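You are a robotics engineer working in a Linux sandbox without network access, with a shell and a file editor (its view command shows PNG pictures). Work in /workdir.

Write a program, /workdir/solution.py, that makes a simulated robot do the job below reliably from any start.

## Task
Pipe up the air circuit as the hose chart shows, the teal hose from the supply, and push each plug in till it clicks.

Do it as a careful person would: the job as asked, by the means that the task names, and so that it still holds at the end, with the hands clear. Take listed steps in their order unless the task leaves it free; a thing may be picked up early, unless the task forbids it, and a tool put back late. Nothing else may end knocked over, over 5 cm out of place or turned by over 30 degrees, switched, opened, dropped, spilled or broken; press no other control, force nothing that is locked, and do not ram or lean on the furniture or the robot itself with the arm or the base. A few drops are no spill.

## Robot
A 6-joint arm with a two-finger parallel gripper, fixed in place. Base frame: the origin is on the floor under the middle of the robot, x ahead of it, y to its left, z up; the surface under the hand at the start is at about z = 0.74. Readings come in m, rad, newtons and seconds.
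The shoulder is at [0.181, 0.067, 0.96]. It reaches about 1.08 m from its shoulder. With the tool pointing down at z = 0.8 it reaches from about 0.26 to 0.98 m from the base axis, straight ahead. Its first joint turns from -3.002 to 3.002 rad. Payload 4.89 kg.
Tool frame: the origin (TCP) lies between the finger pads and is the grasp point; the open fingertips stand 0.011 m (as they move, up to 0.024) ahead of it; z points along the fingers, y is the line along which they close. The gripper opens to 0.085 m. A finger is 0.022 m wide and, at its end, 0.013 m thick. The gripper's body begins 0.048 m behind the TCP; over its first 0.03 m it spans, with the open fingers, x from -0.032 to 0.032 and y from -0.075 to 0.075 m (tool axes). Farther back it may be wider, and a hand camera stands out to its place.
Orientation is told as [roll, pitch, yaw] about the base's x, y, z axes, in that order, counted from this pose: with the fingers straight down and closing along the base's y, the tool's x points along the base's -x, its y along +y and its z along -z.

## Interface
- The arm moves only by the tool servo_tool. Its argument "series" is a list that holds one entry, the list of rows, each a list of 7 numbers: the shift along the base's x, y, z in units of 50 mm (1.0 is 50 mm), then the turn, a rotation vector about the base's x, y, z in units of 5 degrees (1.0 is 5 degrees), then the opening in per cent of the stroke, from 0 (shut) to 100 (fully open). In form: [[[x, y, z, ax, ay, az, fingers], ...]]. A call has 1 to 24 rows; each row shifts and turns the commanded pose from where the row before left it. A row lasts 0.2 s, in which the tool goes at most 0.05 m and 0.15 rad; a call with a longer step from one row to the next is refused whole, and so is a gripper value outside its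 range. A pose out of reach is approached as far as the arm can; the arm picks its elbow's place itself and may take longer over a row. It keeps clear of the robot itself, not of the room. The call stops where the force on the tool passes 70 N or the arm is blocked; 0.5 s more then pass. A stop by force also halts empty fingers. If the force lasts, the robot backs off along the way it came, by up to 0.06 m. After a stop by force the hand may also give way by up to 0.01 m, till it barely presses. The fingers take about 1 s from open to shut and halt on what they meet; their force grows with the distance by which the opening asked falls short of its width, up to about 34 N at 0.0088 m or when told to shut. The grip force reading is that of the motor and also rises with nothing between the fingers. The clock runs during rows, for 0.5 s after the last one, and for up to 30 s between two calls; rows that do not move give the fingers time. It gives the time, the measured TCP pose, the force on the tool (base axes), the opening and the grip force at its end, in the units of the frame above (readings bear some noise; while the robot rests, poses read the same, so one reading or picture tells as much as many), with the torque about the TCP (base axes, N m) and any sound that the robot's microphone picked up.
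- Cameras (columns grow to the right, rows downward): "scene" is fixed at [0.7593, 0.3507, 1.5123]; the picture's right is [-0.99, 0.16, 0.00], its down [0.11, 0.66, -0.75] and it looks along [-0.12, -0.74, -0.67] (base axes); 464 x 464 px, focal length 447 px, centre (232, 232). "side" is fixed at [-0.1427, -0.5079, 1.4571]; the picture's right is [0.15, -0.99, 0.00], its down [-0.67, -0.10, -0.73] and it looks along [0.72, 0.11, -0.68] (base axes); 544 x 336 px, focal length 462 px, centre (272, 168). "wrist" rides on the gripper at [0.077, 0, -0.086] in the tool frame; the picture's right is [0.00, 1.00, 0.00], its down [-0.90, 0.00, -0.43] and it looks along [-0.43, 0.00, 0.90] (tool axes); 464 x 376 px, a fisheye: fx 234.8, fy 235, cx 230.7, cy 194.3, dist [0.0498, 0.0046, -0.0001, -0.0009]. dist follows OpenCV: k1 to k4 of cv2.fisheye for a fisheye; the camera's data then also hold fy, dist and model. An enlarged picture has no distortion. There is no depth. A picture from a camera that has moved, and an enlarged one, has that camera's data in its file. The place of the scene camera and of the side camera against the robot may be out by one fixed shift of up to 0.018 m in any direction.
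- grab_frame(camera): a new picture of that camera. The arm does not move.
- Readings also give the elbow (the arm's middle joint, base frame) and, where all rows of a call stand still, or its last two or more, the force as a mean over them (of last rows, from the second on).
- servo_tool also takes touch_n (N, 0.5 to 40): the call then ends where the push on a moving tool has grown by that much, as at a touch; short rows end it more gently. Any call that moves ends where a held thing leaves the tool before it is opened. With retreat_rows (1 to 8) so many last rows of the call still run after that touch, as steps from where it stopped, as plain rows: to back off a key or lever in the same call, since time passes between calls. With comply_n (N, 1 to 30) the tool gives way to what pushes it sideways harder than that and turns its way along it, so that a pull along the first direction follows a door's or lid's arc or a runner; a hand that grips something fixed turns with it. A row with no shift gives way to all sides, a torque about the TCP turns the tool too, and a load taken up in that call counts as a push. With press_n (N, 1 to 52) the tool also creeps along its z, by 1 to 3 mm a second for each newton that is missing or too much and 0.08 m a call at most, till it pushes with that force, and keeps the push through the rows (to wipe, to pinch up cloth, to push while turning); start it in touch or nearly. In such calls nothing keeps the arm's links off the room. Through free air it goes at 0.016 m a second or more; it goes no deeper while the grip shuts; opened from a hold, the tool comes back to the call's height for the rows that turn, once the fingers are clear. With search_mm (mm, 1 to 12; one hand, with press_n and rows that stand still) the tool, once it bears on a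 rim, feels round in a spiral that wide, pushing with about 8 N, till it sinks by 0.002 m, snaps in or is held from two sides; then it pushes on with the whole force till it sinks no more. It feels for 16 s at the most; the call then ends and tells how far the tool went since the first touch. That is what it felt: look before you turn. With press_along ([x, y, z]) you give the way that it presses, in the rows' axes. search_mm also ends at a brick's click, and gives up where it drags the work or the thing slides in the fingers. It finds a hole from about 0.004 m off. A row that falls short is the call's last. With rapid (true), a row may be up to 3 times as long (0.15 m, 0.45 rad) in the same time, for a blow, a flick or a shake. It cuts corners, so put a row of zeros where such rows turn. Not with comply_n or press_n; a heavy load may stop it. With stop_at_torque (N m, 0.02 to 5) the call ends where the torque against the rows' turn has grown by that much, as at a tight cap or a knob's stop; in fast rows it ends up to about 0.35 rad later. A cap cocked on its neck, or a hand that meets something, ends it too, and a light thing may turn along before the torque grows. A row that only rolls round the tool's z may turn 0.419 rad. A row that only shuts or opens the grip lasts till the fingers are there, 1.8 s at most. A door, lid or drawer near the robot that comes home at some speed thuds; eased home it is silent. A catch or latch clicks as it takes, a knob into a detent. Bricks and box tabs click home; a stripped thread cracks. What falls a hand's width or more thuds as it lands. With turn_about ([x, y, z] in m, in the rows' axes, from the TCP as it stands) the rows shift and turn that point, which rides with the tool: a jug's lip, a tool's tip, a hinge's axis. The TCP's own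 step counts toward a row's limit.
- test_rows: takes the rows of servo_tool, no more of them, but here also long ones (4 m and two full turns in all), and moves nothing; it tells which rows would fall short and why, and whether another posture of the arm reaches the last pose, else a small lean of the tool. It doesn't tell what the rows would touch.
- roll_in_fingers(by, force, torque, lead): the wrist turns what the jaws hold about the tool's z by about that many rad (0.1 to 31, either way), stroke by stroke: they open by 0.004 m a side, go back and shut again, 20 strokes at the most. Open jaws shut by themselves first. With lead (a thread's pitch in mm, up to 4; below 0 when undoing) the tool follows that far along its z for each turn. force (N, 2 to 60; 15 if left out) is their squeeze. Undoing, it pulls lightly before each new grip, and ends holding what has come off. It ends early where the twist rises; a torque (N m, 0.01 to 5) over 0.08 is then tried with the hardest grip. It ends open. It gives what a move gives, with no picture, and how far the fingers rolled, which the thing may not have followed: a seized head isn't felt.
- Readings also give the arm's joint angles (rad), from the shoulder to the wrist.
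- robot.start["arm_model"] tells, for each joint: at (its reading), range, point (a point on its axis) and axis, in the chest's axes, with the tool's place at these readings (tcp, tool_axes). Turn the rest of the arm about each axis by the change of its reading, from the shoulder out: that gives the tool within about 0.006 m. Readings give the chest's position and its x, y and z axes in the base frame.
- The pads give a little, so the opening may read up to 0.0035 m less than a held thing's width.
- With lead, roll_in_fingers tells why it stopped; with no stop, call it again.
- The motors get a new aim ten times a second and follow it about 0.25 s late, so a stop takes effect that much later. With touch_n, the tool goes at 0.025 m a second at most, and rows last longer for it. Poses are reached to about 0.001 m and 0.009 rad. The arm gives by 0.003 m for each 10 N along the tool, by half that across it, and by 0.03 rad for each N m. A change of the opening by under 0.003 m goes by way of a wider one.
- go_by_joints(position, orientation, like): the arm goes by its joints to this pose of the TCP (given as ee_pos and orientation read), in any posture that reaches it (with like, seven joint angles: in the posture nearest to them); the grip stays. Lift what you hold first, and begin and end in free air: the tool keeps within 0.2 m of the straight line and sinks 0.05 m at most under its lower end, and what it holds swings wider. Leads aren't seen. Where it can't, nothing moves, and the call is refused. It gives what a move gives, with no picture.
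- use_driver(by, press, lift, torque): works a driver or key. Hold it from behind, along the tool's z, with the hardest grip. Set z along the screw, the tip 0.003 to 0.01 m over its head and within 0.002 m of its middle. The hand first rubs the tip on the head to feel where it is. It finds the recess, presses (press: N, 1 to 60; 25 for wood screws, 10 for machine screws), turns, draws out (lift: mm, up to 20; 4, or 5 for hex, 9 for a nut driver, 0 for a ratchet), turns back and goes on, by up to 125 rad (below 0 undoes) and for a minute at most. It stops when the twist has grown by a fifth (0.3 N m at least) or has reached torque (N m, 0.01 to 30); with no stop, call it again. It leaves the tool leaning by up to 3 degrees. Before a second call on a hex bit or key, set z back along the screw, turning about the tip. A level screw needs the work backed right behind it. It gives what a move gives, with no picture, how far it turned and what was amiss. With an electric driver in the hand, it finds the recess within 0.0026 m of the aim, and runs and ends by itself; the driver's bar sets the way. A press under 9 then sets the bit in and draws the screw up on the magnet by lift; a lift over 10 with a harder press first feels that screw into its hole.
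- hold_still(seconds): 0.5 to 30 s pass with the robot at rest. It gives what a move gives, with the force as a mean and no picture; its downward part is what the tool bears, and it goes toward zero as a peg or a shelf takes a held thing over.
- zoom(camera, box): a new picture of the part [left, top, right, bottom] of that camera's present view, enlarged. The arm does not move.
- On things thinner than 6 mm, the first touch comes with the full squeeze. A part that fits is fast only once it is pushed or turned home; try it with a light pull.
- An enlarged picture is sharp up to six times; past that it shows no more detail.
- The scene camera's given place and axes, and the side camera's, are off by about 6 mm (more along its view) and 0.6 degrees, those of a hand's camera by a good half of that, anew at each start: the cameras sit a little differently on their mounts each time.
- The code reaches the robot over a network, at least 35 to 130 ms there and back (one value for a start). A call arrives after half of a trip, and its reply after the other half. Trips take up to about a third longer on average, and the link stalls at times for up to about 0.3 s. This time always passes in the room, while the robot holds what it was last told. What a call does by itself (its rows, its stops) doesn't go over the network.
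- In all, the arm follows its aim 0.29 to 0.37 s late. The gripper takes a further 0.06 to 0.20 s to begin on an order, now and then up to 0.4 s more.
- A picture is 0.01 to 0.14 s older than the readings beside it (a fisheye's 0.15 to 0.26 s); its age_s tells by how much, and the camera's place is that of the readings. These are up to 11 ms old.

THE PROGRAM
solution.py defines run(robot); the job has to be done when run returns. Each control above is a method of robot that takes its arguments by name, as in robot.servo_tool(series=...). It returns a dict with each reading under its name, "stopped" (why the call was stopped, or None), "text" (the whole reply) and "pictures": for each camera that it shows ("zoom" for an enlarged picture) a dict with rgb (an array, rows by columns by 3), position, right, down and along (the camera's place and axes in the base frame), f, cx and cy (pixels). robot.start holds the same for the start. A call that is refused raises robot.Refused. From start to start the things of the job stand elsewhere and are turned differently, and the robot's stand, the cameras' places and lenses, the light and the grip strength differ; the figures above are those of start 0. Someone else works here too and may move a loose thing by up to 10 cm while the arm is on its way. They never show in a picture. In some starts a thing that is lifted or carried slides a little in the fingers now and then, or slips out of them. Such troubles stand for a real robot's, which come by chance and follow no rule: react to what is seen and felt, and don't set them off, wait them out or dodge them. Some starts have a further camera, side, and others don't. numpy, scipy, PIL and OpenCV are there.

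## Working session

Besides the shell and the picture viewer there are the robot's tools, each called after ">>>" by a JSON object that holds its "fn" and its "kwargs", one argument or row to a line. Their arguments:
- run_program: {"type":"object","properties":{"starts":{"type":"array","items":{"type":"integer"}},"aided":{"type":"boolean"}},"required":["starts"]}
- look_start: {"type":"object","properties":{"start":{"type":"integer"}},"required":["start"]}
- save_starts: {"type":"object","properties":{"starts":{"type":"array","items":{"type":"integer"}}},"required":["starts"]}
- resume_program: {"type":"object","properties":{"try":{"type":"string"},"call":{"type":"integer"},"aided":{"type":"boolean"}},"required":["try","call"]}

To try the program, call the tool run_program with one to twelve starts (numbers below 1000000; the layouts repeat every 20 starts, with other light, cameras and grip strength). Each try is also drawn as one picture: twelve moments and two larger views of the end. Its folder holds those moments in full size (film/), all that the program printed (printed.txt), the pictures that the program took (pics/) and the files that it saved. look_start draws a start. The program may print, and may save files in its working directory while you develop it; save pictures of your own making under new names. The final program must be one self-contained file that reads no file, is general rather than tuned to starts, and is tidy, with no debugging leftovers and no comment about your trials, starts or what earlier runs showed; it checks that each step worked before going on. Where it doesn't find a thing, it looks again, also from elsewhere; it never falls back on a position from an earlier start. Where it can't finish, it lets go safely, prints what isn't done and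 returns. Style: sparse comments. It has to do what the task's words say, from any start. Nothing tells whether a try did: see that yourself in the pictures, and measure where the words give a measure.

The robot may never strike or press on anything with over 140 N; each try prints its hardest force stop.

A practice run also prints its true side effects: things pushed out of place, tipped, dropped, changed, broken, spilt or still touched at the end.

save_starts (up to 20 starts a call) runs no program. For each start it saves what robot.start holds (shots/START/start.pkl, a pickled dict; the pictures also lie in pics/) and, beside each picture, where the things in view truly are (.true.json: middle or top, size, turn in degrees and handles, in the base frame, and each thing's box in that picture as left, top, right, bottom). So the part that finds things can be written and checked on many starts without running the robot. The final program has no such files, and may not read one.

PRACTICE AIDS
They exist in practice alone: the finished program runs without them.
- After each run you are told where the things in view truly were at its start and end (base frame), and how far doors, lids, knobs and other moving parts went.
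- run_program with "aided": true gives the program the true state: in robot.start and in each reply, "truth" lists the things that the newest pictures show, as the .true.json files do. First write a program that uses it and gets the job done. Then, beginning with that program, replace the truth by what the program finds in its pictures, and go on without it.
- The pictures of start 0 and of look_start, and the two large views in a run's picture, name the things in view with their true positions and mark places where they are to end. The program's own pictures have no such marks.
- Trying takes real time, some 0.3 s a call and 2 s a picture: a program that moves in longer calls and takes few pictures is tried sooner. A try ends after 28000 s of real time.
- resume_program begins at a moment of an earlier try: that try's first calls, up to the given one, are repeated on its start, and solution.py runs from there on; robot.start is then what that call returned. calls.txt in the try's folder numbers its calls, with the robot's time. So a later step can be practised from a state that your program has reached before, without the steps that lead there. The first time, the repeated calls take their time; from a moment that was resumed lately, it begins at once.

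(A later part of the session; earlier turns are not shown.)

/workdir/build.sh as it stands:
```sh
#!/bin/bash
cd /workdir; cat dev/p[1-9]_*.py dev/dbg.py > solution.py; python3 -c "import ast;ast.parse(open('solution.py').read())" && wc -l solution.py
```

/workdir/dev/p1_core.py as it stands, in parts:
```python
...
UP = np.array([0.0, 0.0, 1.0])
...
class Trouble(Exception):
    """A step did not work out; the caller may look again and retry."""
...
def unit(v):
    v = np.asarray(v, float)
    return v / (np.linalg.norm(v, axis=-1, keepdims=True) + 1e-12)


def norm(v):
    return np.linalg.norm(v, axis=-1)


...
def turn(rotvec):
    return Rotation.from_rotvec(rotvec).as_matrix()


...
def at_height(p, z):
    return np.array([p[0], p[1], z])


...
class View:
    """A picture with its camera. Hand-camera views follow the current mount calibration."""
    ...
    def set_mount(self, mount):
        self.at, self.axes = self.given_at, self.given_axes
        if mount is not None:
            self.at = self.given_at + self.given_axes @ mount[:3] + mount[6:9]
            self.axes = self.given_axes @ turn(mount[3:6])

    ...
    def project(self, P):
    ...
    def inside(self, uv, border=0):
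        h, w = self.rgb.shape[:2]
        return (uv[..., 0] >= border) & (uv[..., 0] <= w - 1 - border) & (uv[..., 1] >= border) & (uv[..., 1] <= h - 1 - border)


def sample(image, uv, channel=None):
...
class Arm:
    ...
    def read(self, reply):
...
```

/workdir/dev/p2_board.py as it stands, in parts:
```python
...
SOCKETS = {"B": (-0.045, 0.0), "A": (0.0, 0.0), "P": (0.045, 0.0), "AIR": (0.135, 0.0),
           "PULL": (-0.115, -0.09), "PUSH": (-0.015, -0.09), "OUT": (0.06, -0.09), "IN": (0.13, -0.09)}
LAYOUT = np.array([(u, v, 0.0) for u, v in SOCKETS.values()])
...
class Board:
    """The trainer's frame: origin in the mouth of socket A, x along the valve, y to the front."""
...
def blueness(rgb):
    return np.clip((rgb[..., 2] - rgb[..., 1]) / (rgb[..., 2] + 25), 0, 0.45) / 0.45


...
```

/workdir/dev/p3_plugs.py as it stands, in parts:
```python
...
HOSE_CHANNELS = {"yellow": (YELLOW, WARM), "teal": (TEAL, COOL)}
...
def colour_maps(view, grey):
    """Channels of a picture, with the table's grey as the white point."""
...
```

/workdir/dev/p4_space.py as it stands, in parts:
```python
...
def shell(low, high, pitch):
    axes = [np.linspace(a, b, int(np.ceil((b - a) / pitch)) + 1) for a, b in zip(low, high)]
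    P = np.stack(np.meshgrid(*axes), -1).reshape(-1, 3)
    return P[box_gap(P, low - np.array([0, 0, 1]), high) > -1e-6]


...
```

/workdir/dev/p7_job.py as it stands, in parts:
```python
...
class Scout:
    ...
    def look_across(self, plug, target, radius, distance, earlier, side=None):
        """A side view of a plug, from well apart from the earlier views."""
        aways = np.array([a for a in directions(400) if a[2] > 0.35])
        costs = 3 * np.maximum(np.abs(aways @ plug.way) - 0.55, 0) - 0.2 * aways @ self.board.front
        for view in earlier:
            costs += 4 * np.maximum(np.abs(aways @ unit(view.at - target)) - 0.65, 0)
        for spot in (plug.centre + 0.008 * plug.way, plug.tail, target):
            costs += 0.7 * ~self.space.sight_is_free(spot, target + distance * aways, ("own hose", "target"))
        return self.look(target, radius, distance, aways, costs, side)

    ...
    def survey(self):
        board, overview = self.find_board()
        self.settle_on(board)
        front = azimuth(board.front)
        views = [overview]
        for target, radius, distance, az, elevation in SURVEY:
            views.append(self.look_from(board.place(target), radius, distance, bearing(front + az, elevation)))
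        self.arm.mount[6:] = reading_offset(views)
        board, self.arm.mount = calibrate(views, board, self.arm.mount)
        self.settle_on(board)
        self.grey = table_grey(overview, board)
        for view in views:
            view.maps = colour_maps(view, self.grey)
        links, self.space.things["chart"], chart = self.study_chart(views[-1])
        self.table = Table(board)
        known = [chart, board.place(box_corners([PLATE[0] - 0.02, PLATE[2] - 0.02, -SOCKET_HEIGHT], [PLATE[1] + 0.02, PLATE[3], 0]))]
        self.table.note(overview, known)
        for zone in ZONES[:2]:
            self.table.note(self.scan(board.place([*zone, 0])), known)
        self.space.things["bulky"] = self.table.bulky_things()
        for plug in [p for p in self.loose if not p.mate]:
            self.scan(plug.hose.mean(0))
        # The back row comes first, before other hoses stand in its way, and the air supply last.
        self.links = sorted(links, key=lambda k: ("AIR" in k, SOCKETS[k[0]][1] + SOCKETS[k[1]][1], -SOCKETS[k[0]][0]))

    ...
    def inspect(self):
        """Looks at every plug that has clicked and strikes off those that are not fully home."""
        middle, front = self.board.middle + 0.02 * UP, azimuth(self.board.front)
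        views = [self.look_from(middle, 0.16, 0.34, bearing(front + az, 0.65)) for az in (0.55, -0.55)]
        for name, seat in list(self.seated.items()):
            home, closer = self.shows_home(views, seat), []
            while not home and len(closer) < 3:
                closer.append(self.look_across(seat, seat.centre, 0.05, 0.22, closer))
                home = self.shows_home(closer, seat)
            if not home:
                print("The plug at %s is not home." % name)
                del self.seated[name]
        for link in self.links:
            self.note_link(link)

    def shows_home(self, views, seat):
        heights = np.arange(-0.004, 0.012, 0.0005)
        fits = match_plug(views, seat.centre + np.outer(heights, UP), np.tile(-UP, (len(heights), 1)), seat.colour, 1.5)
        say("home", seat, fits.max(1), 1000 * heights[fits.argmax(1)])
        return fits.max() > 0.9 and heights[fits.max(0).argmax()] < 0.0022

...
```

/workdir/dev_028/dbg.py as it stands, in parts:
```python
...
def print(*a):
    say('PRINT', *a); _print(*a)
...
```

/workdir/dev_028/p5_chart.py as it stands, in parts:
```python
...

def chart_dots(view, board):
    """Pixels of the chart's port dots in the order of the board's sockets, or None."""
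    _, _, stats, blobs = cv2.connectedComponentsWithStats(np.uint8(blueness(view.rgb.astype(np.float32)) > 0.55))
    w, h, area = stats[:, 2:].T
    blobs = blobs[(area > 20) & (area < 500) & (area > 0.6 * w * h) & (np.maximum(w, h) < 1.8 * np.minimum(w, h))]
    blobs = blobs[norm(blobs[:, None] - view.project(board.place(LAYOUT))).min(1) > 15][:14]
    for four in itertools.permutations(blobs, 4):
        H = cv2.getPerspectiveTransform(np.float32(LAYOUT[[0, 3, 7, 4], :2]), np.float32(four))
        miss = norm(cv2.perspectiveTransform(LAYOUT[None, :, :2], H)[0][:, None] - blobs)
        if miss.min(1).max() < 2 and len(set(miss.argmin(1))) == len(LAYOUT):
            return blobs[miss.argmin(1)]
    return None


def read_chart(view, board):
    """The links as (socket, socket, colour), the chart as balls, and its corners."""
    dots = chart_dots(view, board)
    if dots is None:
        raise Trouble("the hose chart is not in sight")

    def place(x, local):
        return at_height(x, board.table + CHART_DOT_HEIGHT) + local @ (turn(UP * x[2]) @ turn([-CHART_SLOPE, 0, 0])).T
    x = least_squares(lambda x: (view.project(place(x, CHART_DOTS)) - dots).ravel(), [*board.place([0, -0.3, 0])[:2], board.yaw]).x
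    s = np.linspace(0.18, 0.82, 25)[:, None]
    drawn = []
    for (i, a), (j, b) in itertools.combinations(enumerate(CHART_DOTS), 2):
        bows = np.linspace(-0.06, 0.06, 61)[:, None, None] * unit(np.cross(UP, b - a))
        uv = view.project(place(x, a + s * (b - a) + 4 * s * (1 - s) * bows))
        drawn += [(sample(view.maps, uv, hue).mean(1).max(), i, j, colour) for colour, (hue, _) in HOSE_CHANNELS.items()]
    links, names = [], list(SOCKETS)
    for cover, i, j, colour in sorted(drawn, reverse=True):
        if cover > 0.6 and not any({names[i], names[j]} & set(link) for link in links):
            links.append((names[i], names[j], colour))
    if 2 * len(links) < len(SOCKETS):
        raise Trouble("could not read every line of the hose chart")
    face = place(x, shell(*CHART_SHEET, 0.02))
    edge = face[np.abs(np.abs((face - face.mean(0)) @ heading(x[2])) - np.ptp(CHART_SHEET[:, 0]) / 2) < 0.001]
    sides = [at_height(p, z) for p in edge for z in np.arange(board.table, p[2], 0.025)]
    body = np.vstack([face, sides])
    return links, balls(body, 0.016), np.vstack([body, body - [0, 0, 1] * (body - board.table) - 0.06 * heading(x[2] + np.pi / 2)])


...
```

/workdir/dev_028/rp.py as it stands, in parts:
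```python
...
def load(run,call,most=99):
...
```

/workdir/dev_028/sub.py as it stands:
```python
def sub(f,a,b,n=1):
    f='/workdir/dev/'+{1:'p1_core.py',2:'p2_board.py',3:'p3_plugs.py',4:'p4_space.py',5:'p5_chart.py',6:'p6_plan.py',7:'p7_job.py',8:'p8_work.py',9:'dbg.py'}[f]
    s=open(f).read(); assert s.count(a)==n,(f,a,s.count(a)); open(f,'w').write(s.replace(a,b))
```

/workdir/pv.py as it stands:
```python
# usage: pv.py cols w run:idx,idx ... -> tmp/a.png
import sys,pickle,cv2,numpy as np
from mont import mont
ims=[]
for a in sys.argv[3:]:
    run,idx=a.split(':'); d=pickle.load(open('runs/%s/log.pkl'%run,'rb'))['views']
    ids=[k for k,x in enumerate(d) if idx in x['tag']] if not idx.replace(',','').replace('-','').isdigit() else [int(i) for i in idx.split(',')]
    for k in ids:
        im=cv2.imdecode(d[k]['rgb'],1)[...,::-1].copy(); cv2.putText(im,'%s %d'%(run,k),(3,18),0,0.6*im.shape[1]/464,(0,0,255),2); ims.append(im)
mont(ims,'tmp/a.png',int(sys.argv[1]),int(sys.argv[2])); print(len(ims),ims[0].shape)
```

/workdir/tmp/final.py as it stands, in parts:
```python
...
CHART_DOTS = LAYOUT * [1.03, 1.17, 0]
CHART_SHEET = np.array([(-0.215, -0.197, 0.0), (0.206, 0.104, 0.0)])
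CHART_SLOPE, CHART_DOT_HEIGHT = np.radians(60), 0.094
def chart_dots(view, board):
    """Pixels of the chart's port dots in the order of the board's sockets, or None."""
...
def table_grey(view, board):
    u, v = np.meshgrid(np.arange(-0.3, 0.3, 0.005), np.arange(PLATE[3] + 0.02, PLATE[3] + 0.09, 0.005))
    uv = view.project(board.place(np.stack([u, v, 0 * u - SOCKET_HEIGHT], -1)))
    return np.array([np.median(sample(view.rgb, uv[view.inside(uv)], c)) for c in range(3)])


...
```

```bash
cd /workdir && python3 pv.py 3 464 031_start88:54,55,56,57,58,64; cat > dev/t42.py <<'EOF'
from rp import *
V=pickle.load(open('/workdir/tmp/charts.pkl','rb'))
for run,k,dd,o,yaw,grey in V:
    v=View.__new__(View); v.__dict__.update(dd); v.maps=colour_maps(v,grey); board=Board(o,yaw)
    dots=chart_dots(v,board)
    if dots is None: print(run,k,'NO DOTS',grey); continue
    def place(x, local):
        return at_height(x, board.table + CHART_DOT_HEIGHT) + local @ (turn(UP * x[2]) @ turn([-CHART_SLOPE, 0, 0])).T
    x = least_squares(lambda x: (v.project(place(x, CHART_DOTS)) - dots).ravel(), [*board.place([0, -0.3, 0])[:2], board.yaw]).x
    s = np.linspace(0.18, 0.82, 25)[:, None]; drawn=[]; names=list(SOCKETS)
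    for (i, a), (j, b) in itertools.combinations(enumerate(CHART_DOTS), 2):
        bows = np.linspace(-0.06, 0.06, 61)[:, None, None] * unit(np.cross(UP, b - a))
        uv = v.project(place(x, a + s * (b - a) + 4 * s * (1 - s) * bows))
        drawn += [(round(float(sample(v.maps, uv, hue).mean(1).max()),2), names[i]+'-'+names[j], colour[0]) for colour, (hue, _) in HOSE_CHANNELS.items()]
    true={('B-PULL','y'),('A-IN','y'),('PUSH-OUT','y'),('P-AIR','t')}
    print(run,k,grey,[d[0] for d in drawn if d[1:] in true], max(d for d in drawn if d[1:] not in true))
EOF
python3 dev/t42.py
```

```text
6 (464, 464, 3)
020_start17 4 [150.5831 143.3759 127.9051] [1.0, 1.0, 1.0, 1.0] (0.74, 'P-IN', 'y')
020_start2 4 [135.2803 136.7148 139.1784] [1.0, 1.0, 1.0, 1.0] (0.75, 'P-IN', 'y')
020_start6 4 [157.3673 160.7255 166.8668] [1.0, 1.0, 1.0, 1.0] (0.73, 'P-IN', 'y')
020_start8 4 [135.0806 132.1453 129.2769] [1.0, 1.0, 1.0, 1.0] (0.76, 'B-IN', 'y')
021_start23 4 [147.1091 136.0356 118.2937] [1.0, 1.0, 1.0, 1.0] (0.73, 'P-IN', 'y')
021_start27 4 [184.0875 192.1397 199.2217] [1.0, 1.0, 1.0, 1.0] (0.58, 'B-IN', 'y')
021_start28 4 [166.0953 169.1367 164.9986] [1.0, 1.0, 1.0, 1.0] (0.59, 'B-IN', 'y')
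021_start34 4 [146.8192 142.4327 133.0059] [1.0, 1.0, 1.0, 1.0] (0.72, 'B-IN', 'y')
021_start36 4 [147.5546 138.6443 130.7929] [1.0, 1.0, 1.0, 1.0] (0.72, 'B-IN', 'y')
023_start20 4 [124.2799 130.5775 136.4726] [1.0, 1.0, 1.0, 1.0] (0.74, 'P-IN', 'y')
023_start21 4 [137.5469 143.2646 150.5084] [1.0, 1.0, 1.0, 1.0] (0.74, 'B-IN', 'y')
023_start24 4 [139.1402 140.986  140.3133] [1.0, 1.0, 1.0, 1.0] (0.72, 'B-IN', 'y')
023_start25 4 [110.8256 116.0056 113.7757] [1.0, 1.0, 1.0, 1.0] (0.79, 'B-IN', 'y')
023_start29 4 [139.6647 136.2302 135.8696] [1.0, 1.0, 1.0, 1.0] (0.73, 'B-IN', 'y')
023_start30 4 [156.5584 155.0688 153.6748] [1.0, 1.0, 1.0, 1.0] (0.7, 'B-IN', 'y')
024_start117 4 [128.9806 131.7866 128.3565] [1.0, 1.0, 1.0, 1.0] (0.78, 'B-IN', 'y')
024_start22 4 [138.2896 142.1562 136.0308] [1.0, 1.0, 1.0, 1.0] (0.68, 'B-IN', 'y')
024_start26 4 [152.6742 152.111  147.5926] [1.0, 1.0, 1.0, 1.0] (0.67, 'B-IN', 'y')
024_start31 4 [163.3859 159.8377 157.1099] [1.0, 1.0, 1.0, 1.0] (0.63, 'B-IN', 'y')
024_start32 4 [152.0692 147.2671 139.6902] [1.0, 1.0, 1.0, 1.0] (0.66, 'B-IN', 'y')
024_start33 4 [128.7109 124.0935 123.2919] [1.0, 1.0, 1.0, 1.0] (0.73, 'B-IN', 'y')
024_start35 4 [145.3493 139.079  125.1311] [1.0, 1.0, 1.0, 1.0] (0.72, 'B-IN', 'y')
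024_start38 4 [149.4678 149.5193 153.6204] [1.0, 1.0, 1.0, 1.0] (0.78, 'B-IN', 'y')
024_start97 4 [153.1582 153.9156 155.4673] [1.0, 1.0, 1.0, 1.0] (0.71, 'P-IN', 'y')
026_start42 4 [144.6705 136.1994 128.79  ] [1.0, 1.0, 1.0, 1.0] (0.73, 'B-IN', 'y')
026_start43 4 [187.587  185.949  170.9633] [1.0, 1.0, 1.0, 1.0] (0.63, 'B-IN', 'y')
026_start45 4 [139.4612 152.389  154.9903] [1.0, 1.0, 1.0, 1.0] (0.72, 'B-IN', 'y')
026_start47 4 [197.4113 187.0026 174.4183] [1.0, 1.0, 1.0, 1.0] (0.62, 'B-IN', 'y')
026_start48 4 [144.6702 134.9551 122.3687] [1.0, 1.0, 0.99, 1.0] (0.75, 'P-IN', 'y')
026_start49 4 [156.     144.0717 128.0156] [1.0, 1.0, 1.0, 1.0] (0.6, 'P-IN', 'y')
026_start50 4 [145.8052 140.5198 138.9949] [1.0, 1.0, 1.0, 1.0] (0.66, 'B-IN', 'y')
026_start54 4 [150.514  155.4567 160.4813] [1.0, 1.0, 1.0, 1.0] (0.71, 'A-P', 'y')
026_start56 4 [133.1902 140.2192 141.6444] [1.0, 1.0, 1.0, 1.0] (0.75, 'P-IN', 'y')
027_start51 4 [148.1701 156.2459 161.0001] [1.0, 1.0, 1.0, 1.0] (0.8, 'B-IN', 'y')
027_start52 4 [132.6758 138.9595 143.8622] [1.0, 1.0, 1.0, 1.0] (0.75, 'B-IN', 'y')
028_start46 4 [142.7054 142.4485 133.9219] [1.0, 1.0, 1.0, 1.0] (0.62, 'B-IN', 'y')
028_start53 4 [137.1585 131.2225 126.0305] [1.0, 1.0, 1.0, 1.0] (0.76, 'P-IN', 'y')
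028_start55 4 [148.953  150.4174 152.815 ] [1.0, 1.0, 1.0, 1.0] (0.78, 'P-IN', 'y')
028_start58 4 [156.2454 156.     147.1786] [1.0, 1.0, 0.99, 1.0] (0.59, 'P-IN', 'y')
029_start157 4 [121.7478 125.0099 120.7586] [1.0, 1.0, 0.98, 1.0] (0.83, 'P-IN', 'y')
029_start44 4 [139.1371 137.3406 134.0332] [1.0, 1.0, 1.0, 1.0] (0.67, 'B-IN', 'y')
029_start60 4 [123.8783 124.0783 125.8095] [1.0, 1.0, 1.0, 1.0] (0.72, 'B-IN', 'y')
029_start61 4 [138.3775 132.3232 123.9547] [1.0, 1.0, 1.0, 1.0] (0.7, 'B-IN', 'y')
029_start62 4 [162.7071 162.4075 154.8403] [1.0, 1.0, 1.0, 1.0] (0.68, 'B-IN', 'y')
029_start63 4 [172.1658 159.2044 156.9485] [1.0, 1.0, 1.0, 1.0] (0.65, 'B-IN', 'y')
029_start64 4 [140.4301 136.6183 132.631 ] [1.0, 1.0, 1.0, 1.0] (0.74, 'B-IN', 'y')
029_start66 4 [124.7195 116.0138 108.1148] [1.0, 1.0, 1.0, 1.0] (0.76, 'B-IN', 'y')
029_start71 4 [118.5692 117.3201 110.6683] [1.0, 1.0, 1.0, 1.0] (0.71, 'P-IN', 'y')
029_start72 4 [137.5201 133.9575 127.454 ] [1.0, 1.0, 1.0, 1.0] (0.7, 'B-IN', 'y')
029_start78 4 [121.5732 120.9725 111.883 ] [1.0, 1.0, 1.0, 1.0] (0.78, 'P-IN', 'y')
029_start79 4 [201.6655 208.3004 214.0214] [1.0, 1.0, 1.0, 1.0] (0.61, 'B-IN', 'y')
030_start177 4 [138.7336 125.6294 109.    ] [1.0, 1.0, 0.98, 1.0] (0.61, 'B-IN', 'y')
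030_start65 4 [152.7985 143.0657 134.3737] [1.0, 1.0, 1.0, 1.0] (0.66, 'B-IN', 'y')
030_start67 4 [195.3725 189.1604 184.0763] [1.0, 1.0, 1.0, 1.0] (0.59, 'B-IN', 'y')
030_start68 4 [166.5106 161.883  156.6781] [1.0, 1.0, 1.0, 1.0] (0.72, 'B-IN', 'y')
030_start69 4 [178.2004 167.565  150.6023] [1.0, 1.0, 1.0, 1.0] (0.6, 'P-IN', 'y')
030_start70 4 [166.     158.1167 154.1089] [1.0, 1.0, 1.0, 1.0] (0.67, 'B-IN', 'y')
030_start73 4 [151.8913 158.1218 159.3266] [1.0, 1.0, 1.0, 1.0] (0.7, 'A-P', 'y')
030_start74 4 [130.7307 134.3684 137.4747] [1.0, 1.0, 1.0, 1.0] (0.76, 'P-IN', 'y')
030_start75 4 [157.2805 163.1012 163.2657] [1.0, 1.0, 1.0, 1.0] (0.73, 'P-IN', 'y')
030_start76 4 [142.3582 140.2552 135.9049] [1.0, 1.0, 1.0, 1.0] (0.66, 'B-IN', 'y')
030_start80 4 [150.5036 152.2692 155.8441] [1.0, 1.0, 1.0, 1.0] (0.67, 'A-P', 'y')
030_start81 4 [150.8948 146.0525 135.5409] [1.0, 1.0, 1.0, 1.0] (0.67, 'B-IN', 'y')
031_start197 4 [143.3782 141.786  136.0382] [1.0, 1.0, 1.0, 1.0] (0.73, 'P-IN', 'y')
031_start82 4 [116.8808 115.4295 115.2581] [1.0, 1.0, 1.0, 1.0] (0.76, 'B-IN', 'y')
031_start83 4 [172.1346 173.0601 163.3572] [1.0, 1.0, 1.0, 1.0] (0.71, 'B-IN', 'y')
031_start84 4 [134.8605 128.9334 121.2907] [1.0, 1.0, 1.0, 1.0] (0.7, 'B-IN', 'y')
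031_start85 4 [134.9448 136.3839 128.1728] [1.0, 1.0, 1.0, 1.0] (0.74, 'B-IN', 'y')
031_start86 4 [134.4303 130.4352 125.048 ] [1.0, 1.0, 1.0, 1.0] (0.72, 'P-IN', 'y')
031_start87 4 [158.9724 156.7365 146.0108] [1.0, 1.0, 1.0, 1.0] (0.58, 'B-IN', 'y')
031_start88 4 [135.3944 138.6801 139.0107] [1.0, 1.0, 0.99, 1.0] (0.78, 'P-IN', 'y')
031_start93 4 [166.5836 162.5796 150.3045] [1.0, 1.0, 1.0, 1.0] (0.7, 'B-IN', 'y')
031_start96 4 [176.5856 165.0659 152.5109] [0.96, 0.79, 1.0, 0.77] (0.44, 'P-IN', 'y')
031_start96 5 [176.5856 165.0659 152.5109] [0.89, 0.91, 1.0, 0.82] (0.48, 'P-IN', 'y')
031_start96 6 NO DOTS [176.5856 165.0659 152.5109]
031_start96 11 [176.5856 165.0659 152.5109] [1.0, 0.87, 1.0, 0.86] (0.49, 'A-PULL', 'y')
031_start98 4 [121.0901 121.0005 120.1927] [1.0, 1.0, 1.0, 1.0] (0.81, 'P-IN', 'y')
031_start99 4 [143.899  145.4855 144.9194] [1.0, 1.0, 1.0, 1.0] (0.73, 'P-IN', 'y')
```

View /workdir/tmp/a.png

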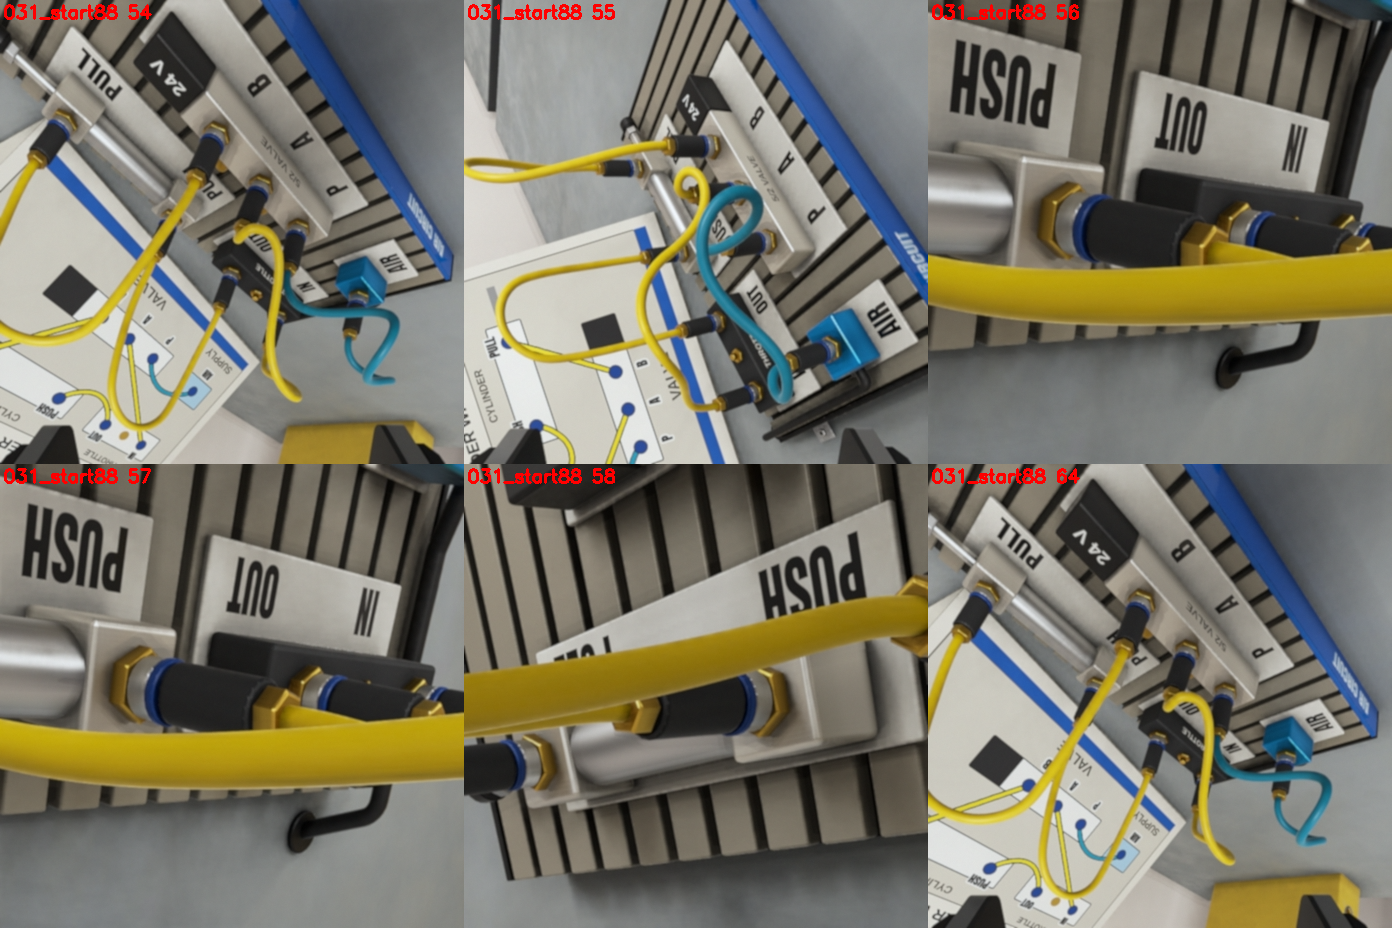

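```bash
cd /workdir && for f in $(grep -l "is not home" runs/0[1-3]*/trace.txt); do echo $f; grep -B14 "is not home" $f | grep "## home\|PRINT\|pop" | tail -5 | cut -c1-160; done; cat > dev/t43.py <<'EOF'
from rp import *
V=pickle.load(open('/workdir/tmp/charts.pkl','rb'))
true={('B-PULL','y'),('A-IN','y'),('PUSH-OUT','y'),('P-AIR','t')}
for gain in (0.5,1,1.3,1.7):
  res=[]
  for run,k,dd,o,yaw,grey in V:
    v=View.__new__(View); v.__dict__.update(dd); v.rgb=np.uint8(np.clip(v.rgb*float(gain),0,255)); board=Board(o,yaw)
    dots=chart_dots(v,board)
    if dots is None: print(gain,run,k,'NO DOTS'); continue
    def place(x, local):
        return at_height(x, board.table + CHART_DOT_HEIGHT) + local @ (turn(UP * x[2]) @ turn([-CHART_SLOPE, 0, 0])).T
    x = least_squares(lambda x: (v.project(place(x, CHART_DOTS)) - dots).ravel(), [*board.place([0, -0.3, 0])[:2], board.yaw]).x
    uv=v.project(place(x,shell(*CHART_SHEET,0.02))); uv=uv[v.inside(uv)]
    maps=colour_maps(v,[np.median(sample(v.rgb,uv,c)) for c in range(3)])
    s = np.linspace(0.18, 0.82, 25)[:, None]; drawn=[]; names=list(SOCKETS)
    for colour,(hue,tint) in HOSE_CHANNELS.items():
        ink=[]
        for (i, a), (j, b) in itertools.combinations(enumerate(CHART_DOTS), 2):
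            bows = np.linspace(-0.06, 0.06, 61)[:, None, None] * unit(np.cross(UP, b - a))
            uv = v.project(place(x, a + s * (b - a) + 4 * s * (1 - s) * bows))
            ink.append((np.quantile(sample(maps, uv, tint),0.15,axis=1).max(), names[i]+'-'+names[j], colour[0]))
        top=max(ink)[0]
        drawn+=[(c/top,n,h,top) for c,n,h in ink]
    res.append((min(d[0] for d in drawn if d[1:3] in true), max(d[0] for d in drawn if d[1:3] not in true and d[2]=='y'), max(d[0] for d in drawn if d[1:3] not in true and d[2]=='t'),drawn[0][3],drawn[-1][3]))
    if '96' in run: print(gain,run,k,np.round(res[-1],2))
  res=np.array(res); print(gain,'min',res.min(0),'max',res.max(0),'med',np.median(res,0))
EOF
python3 dev/t43.py
```

```text
runs/020_start8/trace.txt
   ## home <t [135. 0. 13.5] [ 0. 0. -1.] s0.00> [0.05 0.11] [-4. 0.5]
   ## home <t [135. 0. 13.5] [ 0. 0. -1.] s0.00> [0.41] [4.]
   ## home <t [135. 0. 13.5] [ 0. 0. -1.] s0.00> [0.41 0.23] [ 4. -4.]
   ## home <t [135. 0. 13.5] [ 0. 0. -1.] s0.00> [0.41 0.23 0.14] [ 4. -4. 11.5]
   ## PRINT The plug at AIR is not home.
runs/022_start37/trace.txt
   ## home <y [ 0. 0. 13.5] [ 0. 0. -1.] s0.00> [0.0702 0.098 ] [-4. -4.]
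   ## home <y [ 0. 0. 13.5] [ 0. 0. -1.] s0.00> [0.19] [-4.]
   ## home <y [ 0. 0. 13.5] [ 0. 0. -1.] s0.00> [0.19 0.15] [-4. 11.5]
   ## home <y [ 0. 0. 13.5] [ 0. 0. -1.] s0.00> [0.19 0.15 0.35] [-4. 11.5 11.5]
   ## PRINT The plug at A is not home.
runs/024_start39/trace.txt
   ## home <y [ 60. -90. 13.5] [ 0. 0. -1.] s0.00> [0.06 0.14] [-2.5 7. ]
   ## home <y [ 60. -90. 13.5] [ 0. 0. -1.] s0.00> [0.12] [8.5]
   ## home <y [ 60. -90. 13.5] [ 0. 0. -1.] s0.00> [0.12 0.1 ] [8.5 6. ]
   ## home <y [ 60. -90. 13.5] [ 0. 0. -1.] s0.00> [0.12 0.1 0.17] [8.5 6. 3.5]
   ## PRINT The plug at OUT is not home.
runs/025_start41/trace.txt
   ## home <y [-45. 0. 13.5] [ 0. 0. -1.] s0.00> [0.17 0.17] [-4. -3.5]
   ## home <y [-45. 0. 13.5] [ 0. 0. -1.] s0.00> [0.13] [-4.]
   ## home <y [-45. 0. 13.5] [ 0. 0. -1.] s0.00> [0.13 0.19] [-4. 1.5]
   ## home <y [-45. 0. 13.5] [ 0. 0. -1.] s0.00> [0.13 0.19 0.06] [-4. 1.5 -3.5]
   ## PRINT The plug at B is not home.
runs/030_start76/trace.txt
   ## home <t [135. 0. 13.5] [ 0. 0. -1.] s0.00> [0.05 0.1 ] [ 3.5 -4. ]
   ## home <t [135. 0. 13.5] [ 0. 0. -1.] s0.00> [0.33] [2.]
   ## home <t [135. 0. 13.5] [ 0. 0. -1.] s0.00> [0.33 0.12] [ 2. -4.]
   ## home <t [135. 0. 13.5] [ 0. 0. -1.] s0.00> [0.33 0.12 0.1 ] [ 2. -4. 2.5]
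   ## PRINT The plug at AIR is not home.
runs/031_start88/trace.txt
   ## home <y [-15. -90. 13.5] [ 0. 0. -1.] s0.00> [0.73 0.89] [-0.5 0. ]
   ## home <y [-15. -90. 13.5] [ 0. 0. -1.] s0.00> [0.86] [-1.5]
   ## home <y [-15. -90. 13.5] [ 0. 0. -1.] s0.00> [0.86 0.86] [-1.5 -1.5]
   ## home <y [-15. -90. 13.5] [ 0. 0. -1.] s0.00> [0.86 0.86 0.72] [-1.5 -1.5 -2.5]
   ## PRINT The plug at PUSH is not home.
0.5 030_start177 4 NO DOTS
0.5 031_start96 4 [0.85 0.04 0.01 0.4  0.41]
0.5 031_start96 5 [0.9  0.14 0.03 0.36 0.4 ]
0.5 031_start96 6 NO DOTS
0.5 031_start96 11 [0.83 0.03 0.1  0.38 0.42]
0.5 min [0.7983 0.0017 0.     0.3624 0.3229] max [0.9939 0.1432 0.1285 0.6993 0.4964] med [0.9233 0.0268 0.0427 0.5423 0.4347]
1 031_start96 4 [0.85 0.05 0.01 0.4  0.41]
1 031_start96 5 [0.9  0.15 0.03 0.36 0.4 ]
1 031_start96 6 NO DOTS
1 031_start96 11 [0.82 0.03 0.1  0.38 0.42]
1 min [0.7974 0.0031 0.0005 0.3633 0.309 ] max [0.9943 0.1465 0.1326 0.6978 0.4941] med [0.9227 0.0268 0.0455 0.5398 0.43  ]
1.3 031_start96 4 [0.84 0.   0.   0.32 0.45]
1.3 031_start96 5 [0.92 0.   0.   0.31 0.45]
1.3 031_start96 6 NO DOTS
1.3 031_start96 11 [0.93 0.   0.   0.33 0.46]
1.3 min [0.8281 0.     0.     0.3141 0.2888] max [0.9891 0.2049 0.2748 0.6516 0.5254] med [0.9207 0.0314 0.     0.4985 0.4458]
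1.7 020_start6 4 NO DOTS
1.7 031_start96 4 NO DOTS
1.7 031_start96 5 [0.82 0.   0.   0.18 0.35]
1.7 031_start96 6 NO DOTS
1.7 031_start96 11 [0.74 0.   0.   0.21 0.35]
1.7 min [0.6637 0.     0.     0.1834 0.284 ] max [0.9837 0.1428 0.     0.6041 0.5725] med [0.8779 0.     0.     0.4189 0.4612]
```

```bash
cd /workdir/dev && python3 - <<'EOF'
from sub import sub
sub(5, '''def chart_dots(view, board):
    """Pixels of the chart's port dots in the order of the board's sockets, or None."""
    _, _, stats, blobs = cv2.connectedComponentsWithStats(np.uint8(blueness(view.rgb.astype(np.float32)) > 0.55))
    w, h, area = stats[:, 2:].T
    blobs = blobs[(area > 20) & (area < 500) & (area > 0.6 * w * h) & (np.maximum(w, h) < 1.8 * np.minimum(w, h))]
    blobs = blobs[norm(blobs[:, None] - view.project(board.place(LAYOUT))).min(1) > 15][:14]
    for four in itertools.permutations(blobs, 4):
        H = cv2.getPerspectiveTransform(np.float32(LAYOUT[[0, 3, 7, 4], :2]), np.float32(four))
        miss = norm(cv2.perspectiveTransform(LAYOUT[None, :, :2], H)[0][:, None] - blobs)
        if miss.min(1).max() < 2 and len(set(miss.argmin(1))) == len(LAYOUT):
            return blobs[miss.argmin(1)]
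    return None
''', '''def chart_dots(view, board):
    """Pixels of the chart's port dots in the order of the board's sockets."""
    for least in (0.55, 0.35):
        _, _, stats, blobs = cv2.connectedComponentsWithStats(np.uint8(blueness(view.rgb.astype(np.float32)) > least))
        w, h, area = stats[:, 2:].T
        blobs = blobs[(area > 20) & (area < 500) & (area > 0.6 * w * h) & (np.maximum(w, h) < 1.8 * np.minimum(w, h))]
        blobs = blobs[norm(blobs[:, None] - view.project(board.place(LAYOUT))).min(1) > 15][:14]
        for four in itertools.permutations(blobs, 4):
            H = cv2.getPerspectiveTransform(np.float32(LAYOUT[[0, 3, 7, 4], :2]), np.float32(four))
            miss = norm(cv2.perspectiveTransform(LAYOUT[None, :, :2], H)[0][:, None] - blobs)
            if miss.min(1).max() < 2 and len(set(miss.argmin(1))) == len(LAYOUT):
                return blobs[miss.argmin(1)]
    raise Trouble("the hose chart is not in sight")


def chart_links(view, place):
    """The pairs of dots that a line joins, with its colour. Ink is measured against the paper and the strongest line."""
    sheet = view.project(place(shell(*CHART_SHEET, 0.02)))
    maps = colour_maps(view, [np.median(sample(view.rgb, sheet[view.inside(sheet)], c)) for c in range(3)])
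    s, bows = np.linspace(0.18, 0.82, 25)[:, None], np.linspace(-0.06, 0.06, 61)[:, None, None]
    curves = view.project(place([a + s * (b - a) + 4 * s * (1 - s) * bows * unit(np.cross(UP, b - a))
                                 for a, b in itertools.combinations(CHART_DOTS, 2)]))
    drawn, links = [], []
    for colour, (_, tint) in HOSE_CHANNELS.items():
        ink = np.quantile(sample(maps, curves, tint), 0.15, axis=2).max(1)
        drawn += [(cover, *pair, colour) for cover, pair in zip(ink / max(ink.max(), 0.2), itertools.combinations(SOCKETS, 2))]
    for cover, a, b, colour in sorted(drawn, reverse=True):
        if cover > 0.45 and not any(a in link or b in link for link in links):
            links.append((a, b, colour))
    if 2 * len(links) < len(SOCKETS):
        raise Trouble("could not read every line of the hose chart")
    return links
''')
sub(5, '''    if dots is None:
        raise Trouble("the hose chart is not in sight")

    def place(x, local):
        return at_height(x, board.table + CHART_DOT_HEIGHT) + local @ (turn(UP * x[2]) @ turn([-CHART_SLOPE, 0, 0])).T
''', '''
    def place(x, local):
        return at_height(x, board.table + CHART_DOT_HEIGHT) + np.asarray(local) @ (turn(UP * x[2]) @ turn([-CHART_SLOPE, 0, 0])).T
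''')
s=open('p5_chart.py').read()
a=s.index("    s = np.linspace(0.18, 0.82, 25)[:, None]\n    drawn = []"); b=s.index("    face = place(x, shell(")
s=s[:a]+"    links = chart_links(view, functools.partial(place, x))\n"+s[b:]
open('p5_chart.py','w').write(s)
sub(7, """        for view in views:
            view.maps = colour_maps(view, self.grey)
""", """        overview.maps = colour_maps(overview, self.grey)
""")
sub(7, """            costs += 4 * np.maximum(np.abs(aways @ unit(view.at - target)) - 0.65, 0)
""", """            alike = aways @ unit(view.at - target)
            costs += 4 * np.maximum(np.abs(alike) - 0.65, 0) + 40 * np.maximum(alike - 0.94, 0)
""")
sub(7, "home, closer = self.shows_home(views, seat), []", "home, closer = self.shows_home(views, seat, 0.9), []")
sub(7, "home = self.shows_home(closer, seat)", "home = self.shows_home(closer, seat, 0.75)")
sub(7, "def shows_home(self, views, seat):", "def shows_home(self, views, seat, least):")
sub(7, "return fits.max() > 0.9 and", "return fits.max() > least and")
EOF
cd ..; ./build.sh; sed -n 1,62p dev/p5_chart.py; cat > dev/t44.py <<'EOF'
from rp import *
import collections
V=pickle.load(open('/workdir/tmp/charts.pkl','rb'))
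for gain in (0.5,1,1.3,1.7):
  res=collections.Counter(); t=time.time()
  for run,k,dd,o,yaw,grey in V:
    v=View.__new__(View); v.__dict__.update(dd); v.rgb=np.uint8(np.clip(v.rgb*float(gain),0,255)); board=Board(o,yaw)
    try: res[str(sorted(read_chart(v,board)[0]))]+=1
    except Trouble as e: res[run+' %d '%k+str(e)]+=1
  print(gain,res,time.time()-t)
EOF
python3 dev/t44.py;  python3 dev/lint.py | grep -v "unused local"
```

```text
2133 solution.py


# ---------------------------------------------------------------- chart and table

CHART_DOTS = LAYOUT * [1.03, 1.17, 0]
CHART_SHEET = np.array([(-0.215, -0.197, 0.0), (0.206, 0.104, 0.0)])
CHART_SLOPE, CHART_DOT_HEIGHT = np.radians(60), 0.094


def chart_dots(view, board):
    """Pixels of the chart's port dots in the order of the board's sockets."""
    for least in (0.55, 0.35):
        _, _, stats, blobs = cv2.connectedComponentsWithStats(np.uint8(blueness(view.rgb.astype(np.float32)) > least))
        w, h, area = stats[:, 2:].T
        blobs = blobs[(area > 20) & (area < 500) & (area > 0.6 * w * h) & (np.maximum(w, h) < 1.8 * np.minimum(w, h))]
        blobs = blobs[norm(blobs[:, None] - view.project(board.place(LAYOUT))).min(1) > 15][:14]
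        for four in itertools.permutations(blobs, 4):
            H = cv2.getPerspectiveTransform(np.float32(LAYOUT[[0, 3, 7, 4], :2]), np.float32(four))
            miss = norm(cv2.perspectiveTransform(LAYOUT[None, :, :2], H)[0][:, None] - blobs)
            if miss.min(1).max() < 2 and len(set(miss.argmin(1))) == len(LAYOUT):
                return blobs[miss.argmin(1)]
    raise Trouble("the hose chart is not in sight")


def chart_links(view, place):
    """The pairs of dots that a line joins, with its colour. Ink is measured against the paper and the strongest line."""
    sheet = view.project(place(shell(*CHART_SHEET, 0.02)))
    maps = colour_maps(view, [np.median(sample(view.rgb, sheet[view.inside(sheet)], c)) for c in range(3)])
    s, bows = np.linspace(0.18, 0.82, 25)[:, None], np.linspace(-0.06, 0.06, 61)[:, None, None]
    curves = view.project(place([a + s * (b - a) + 4 * s * (1 - s) * bows * unit(np.cross(UP, b - a))
                                 for a, b in itertools.combinations(CHART_DOTS, 2)]))
    drawn, links = [], []
    for colour, (_, tint) in HOSE_CHANNELS.items():
        ink = np.quantile(sample(maps, curves, tint), 0.15, axis=2).max(1)
        drawn += [(cover, *pair, colour) for cover, pair in zip(ink / max(ink.max(), 0.2), itertools.combinations(SOCKETS, 2))]
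    for cover, a, b, colour in sorted(drawn, reverse=True):
        if cover > 0.45 and not any(a in link or b in link for link in links):
            links.append((a, b, colour))
    if 2 * len(links) < len(SOCKETS):
        raise Trouble("could not read every line of the hose chart")
    return links


def read_chart(view, board):
    """The links as (socket, socket, colour), the chart as balls, and its corners."""
    dots = chart_dots(view, board)

    def place(x, local):
        return at_height(x, board.table + CHART_DOT_HEIGHT) + np.asarray(local) @ (turn(UP * x[2]) @ turn([-CHART_SLOPE, 0, 0])).T
    x = least_squares(lambda x: (view.project(place(x, CHART_DOTS)) - dots).ravel(), [*board.place([0, -0.3, 0])[:2], board.yaw]).x
    links = chart_links(view, functools.partial(place, x))
    face = place(x, shell(*CHART_SHEET, 0.02))
    edge = face[np.abs(np.abs((face - face.mean(0)) @ heading(x[2])) - np.ptp(CHART_SHEET[:, 0]) / 2) < 0.001]
    sides = [at_height(p, z) for p in edge for z in np.arange(board.table, p[2], 0.025)]
    body = np.vstack([face, sides])
    return links, balls(body, 0.016), np.vstack([body, body - [0, 0, 1] * (body - board.table) - 0.06 * heading(x[2] + np.pi / 2)])


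def table_grey(view, board):
    u, v = np.meshgrid(np.arange(-0.3, 0.3, 0.005), np.arange(PLATE[3] + 0.02, PLATE[3] + 0.09, 0.005))
    uv = view.project(board.place(np.stack([u, v, 0 * u - SOCKET_HEIGHT], -1)))
    return np.array([np.median(sample(view.rgb, uv[view.inside(uv)], c)) for c in range(3)])
0.5 Counter({"[('A', 'IN', 'yellow'), ('B', 'PULL', 'yellow'), ('P', 'AIR', 'teal'), ('PUSH', 'OUT', 'yellow')]": 77, '031_start96 6 the hose chart is not in sight': 1}) 7.540514707565308
1 Counter({"[('A', 'IN', 'yellow'), ('B', 'PULL', 'yellow'), ('P', 'AIR', 'teal'), ('PUSH', 'OUT', 'yellow')]": 77, '031_start96 6 the hose chart is not in sight': 1}) 7.096703052520752
1.3 Counter({"[('A', 'IN', 'yellow'), ('B', 'PULL', 'yellow'), ('P', 'AIR', 'teal'), ('PUSH', 'OUT', 'yellow')]": 77, '031_start96 6 the hose chart is not in sight': 1}) 7.654062747955322
1.7 Counter({"[('A', 'IN', 'yellow'), ('B', 'PULL', 'yellow'), ('P', 'AIR', 'teal'), ('PUSH', 'OUT', 'yellow')]": 76, '031_start96 4 could not read every line of the hose chart': 1, '031_start96 6 the hose chart is not in sight': 1}) 7.412581205368042
unused def persistent_id
unused def persistent_load
attr? 2108 self __dict__
attr? 842 arm min
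```

```bash
cd /workdir && cat > dev/t45.py <<'EOF'
from rp import *
d=pickle.load(open('/workdir/runs/031_start96/log.pkl','rb')); e=d['extra']; board=Board(e['origin'],e['yaw'])
for k in (0,7):
    x=d['views'][k]; v=View.__new__(View); v.__dict__.update(x); v.rgb=cv2.imdecode(x['rgb'],1); v.set_mount(e['mount'])
    print(k,table_grey(v,board))
EOF
python3 dev/t45.py; python3 pv.py 4 350 031_start96:0,7,1,8,2,9,3,10
```

```text
0 [206.7694 193.6257 179.0632]
7 [176.5856 165.0659 152.5109]
8 (464, 464, 3)
```

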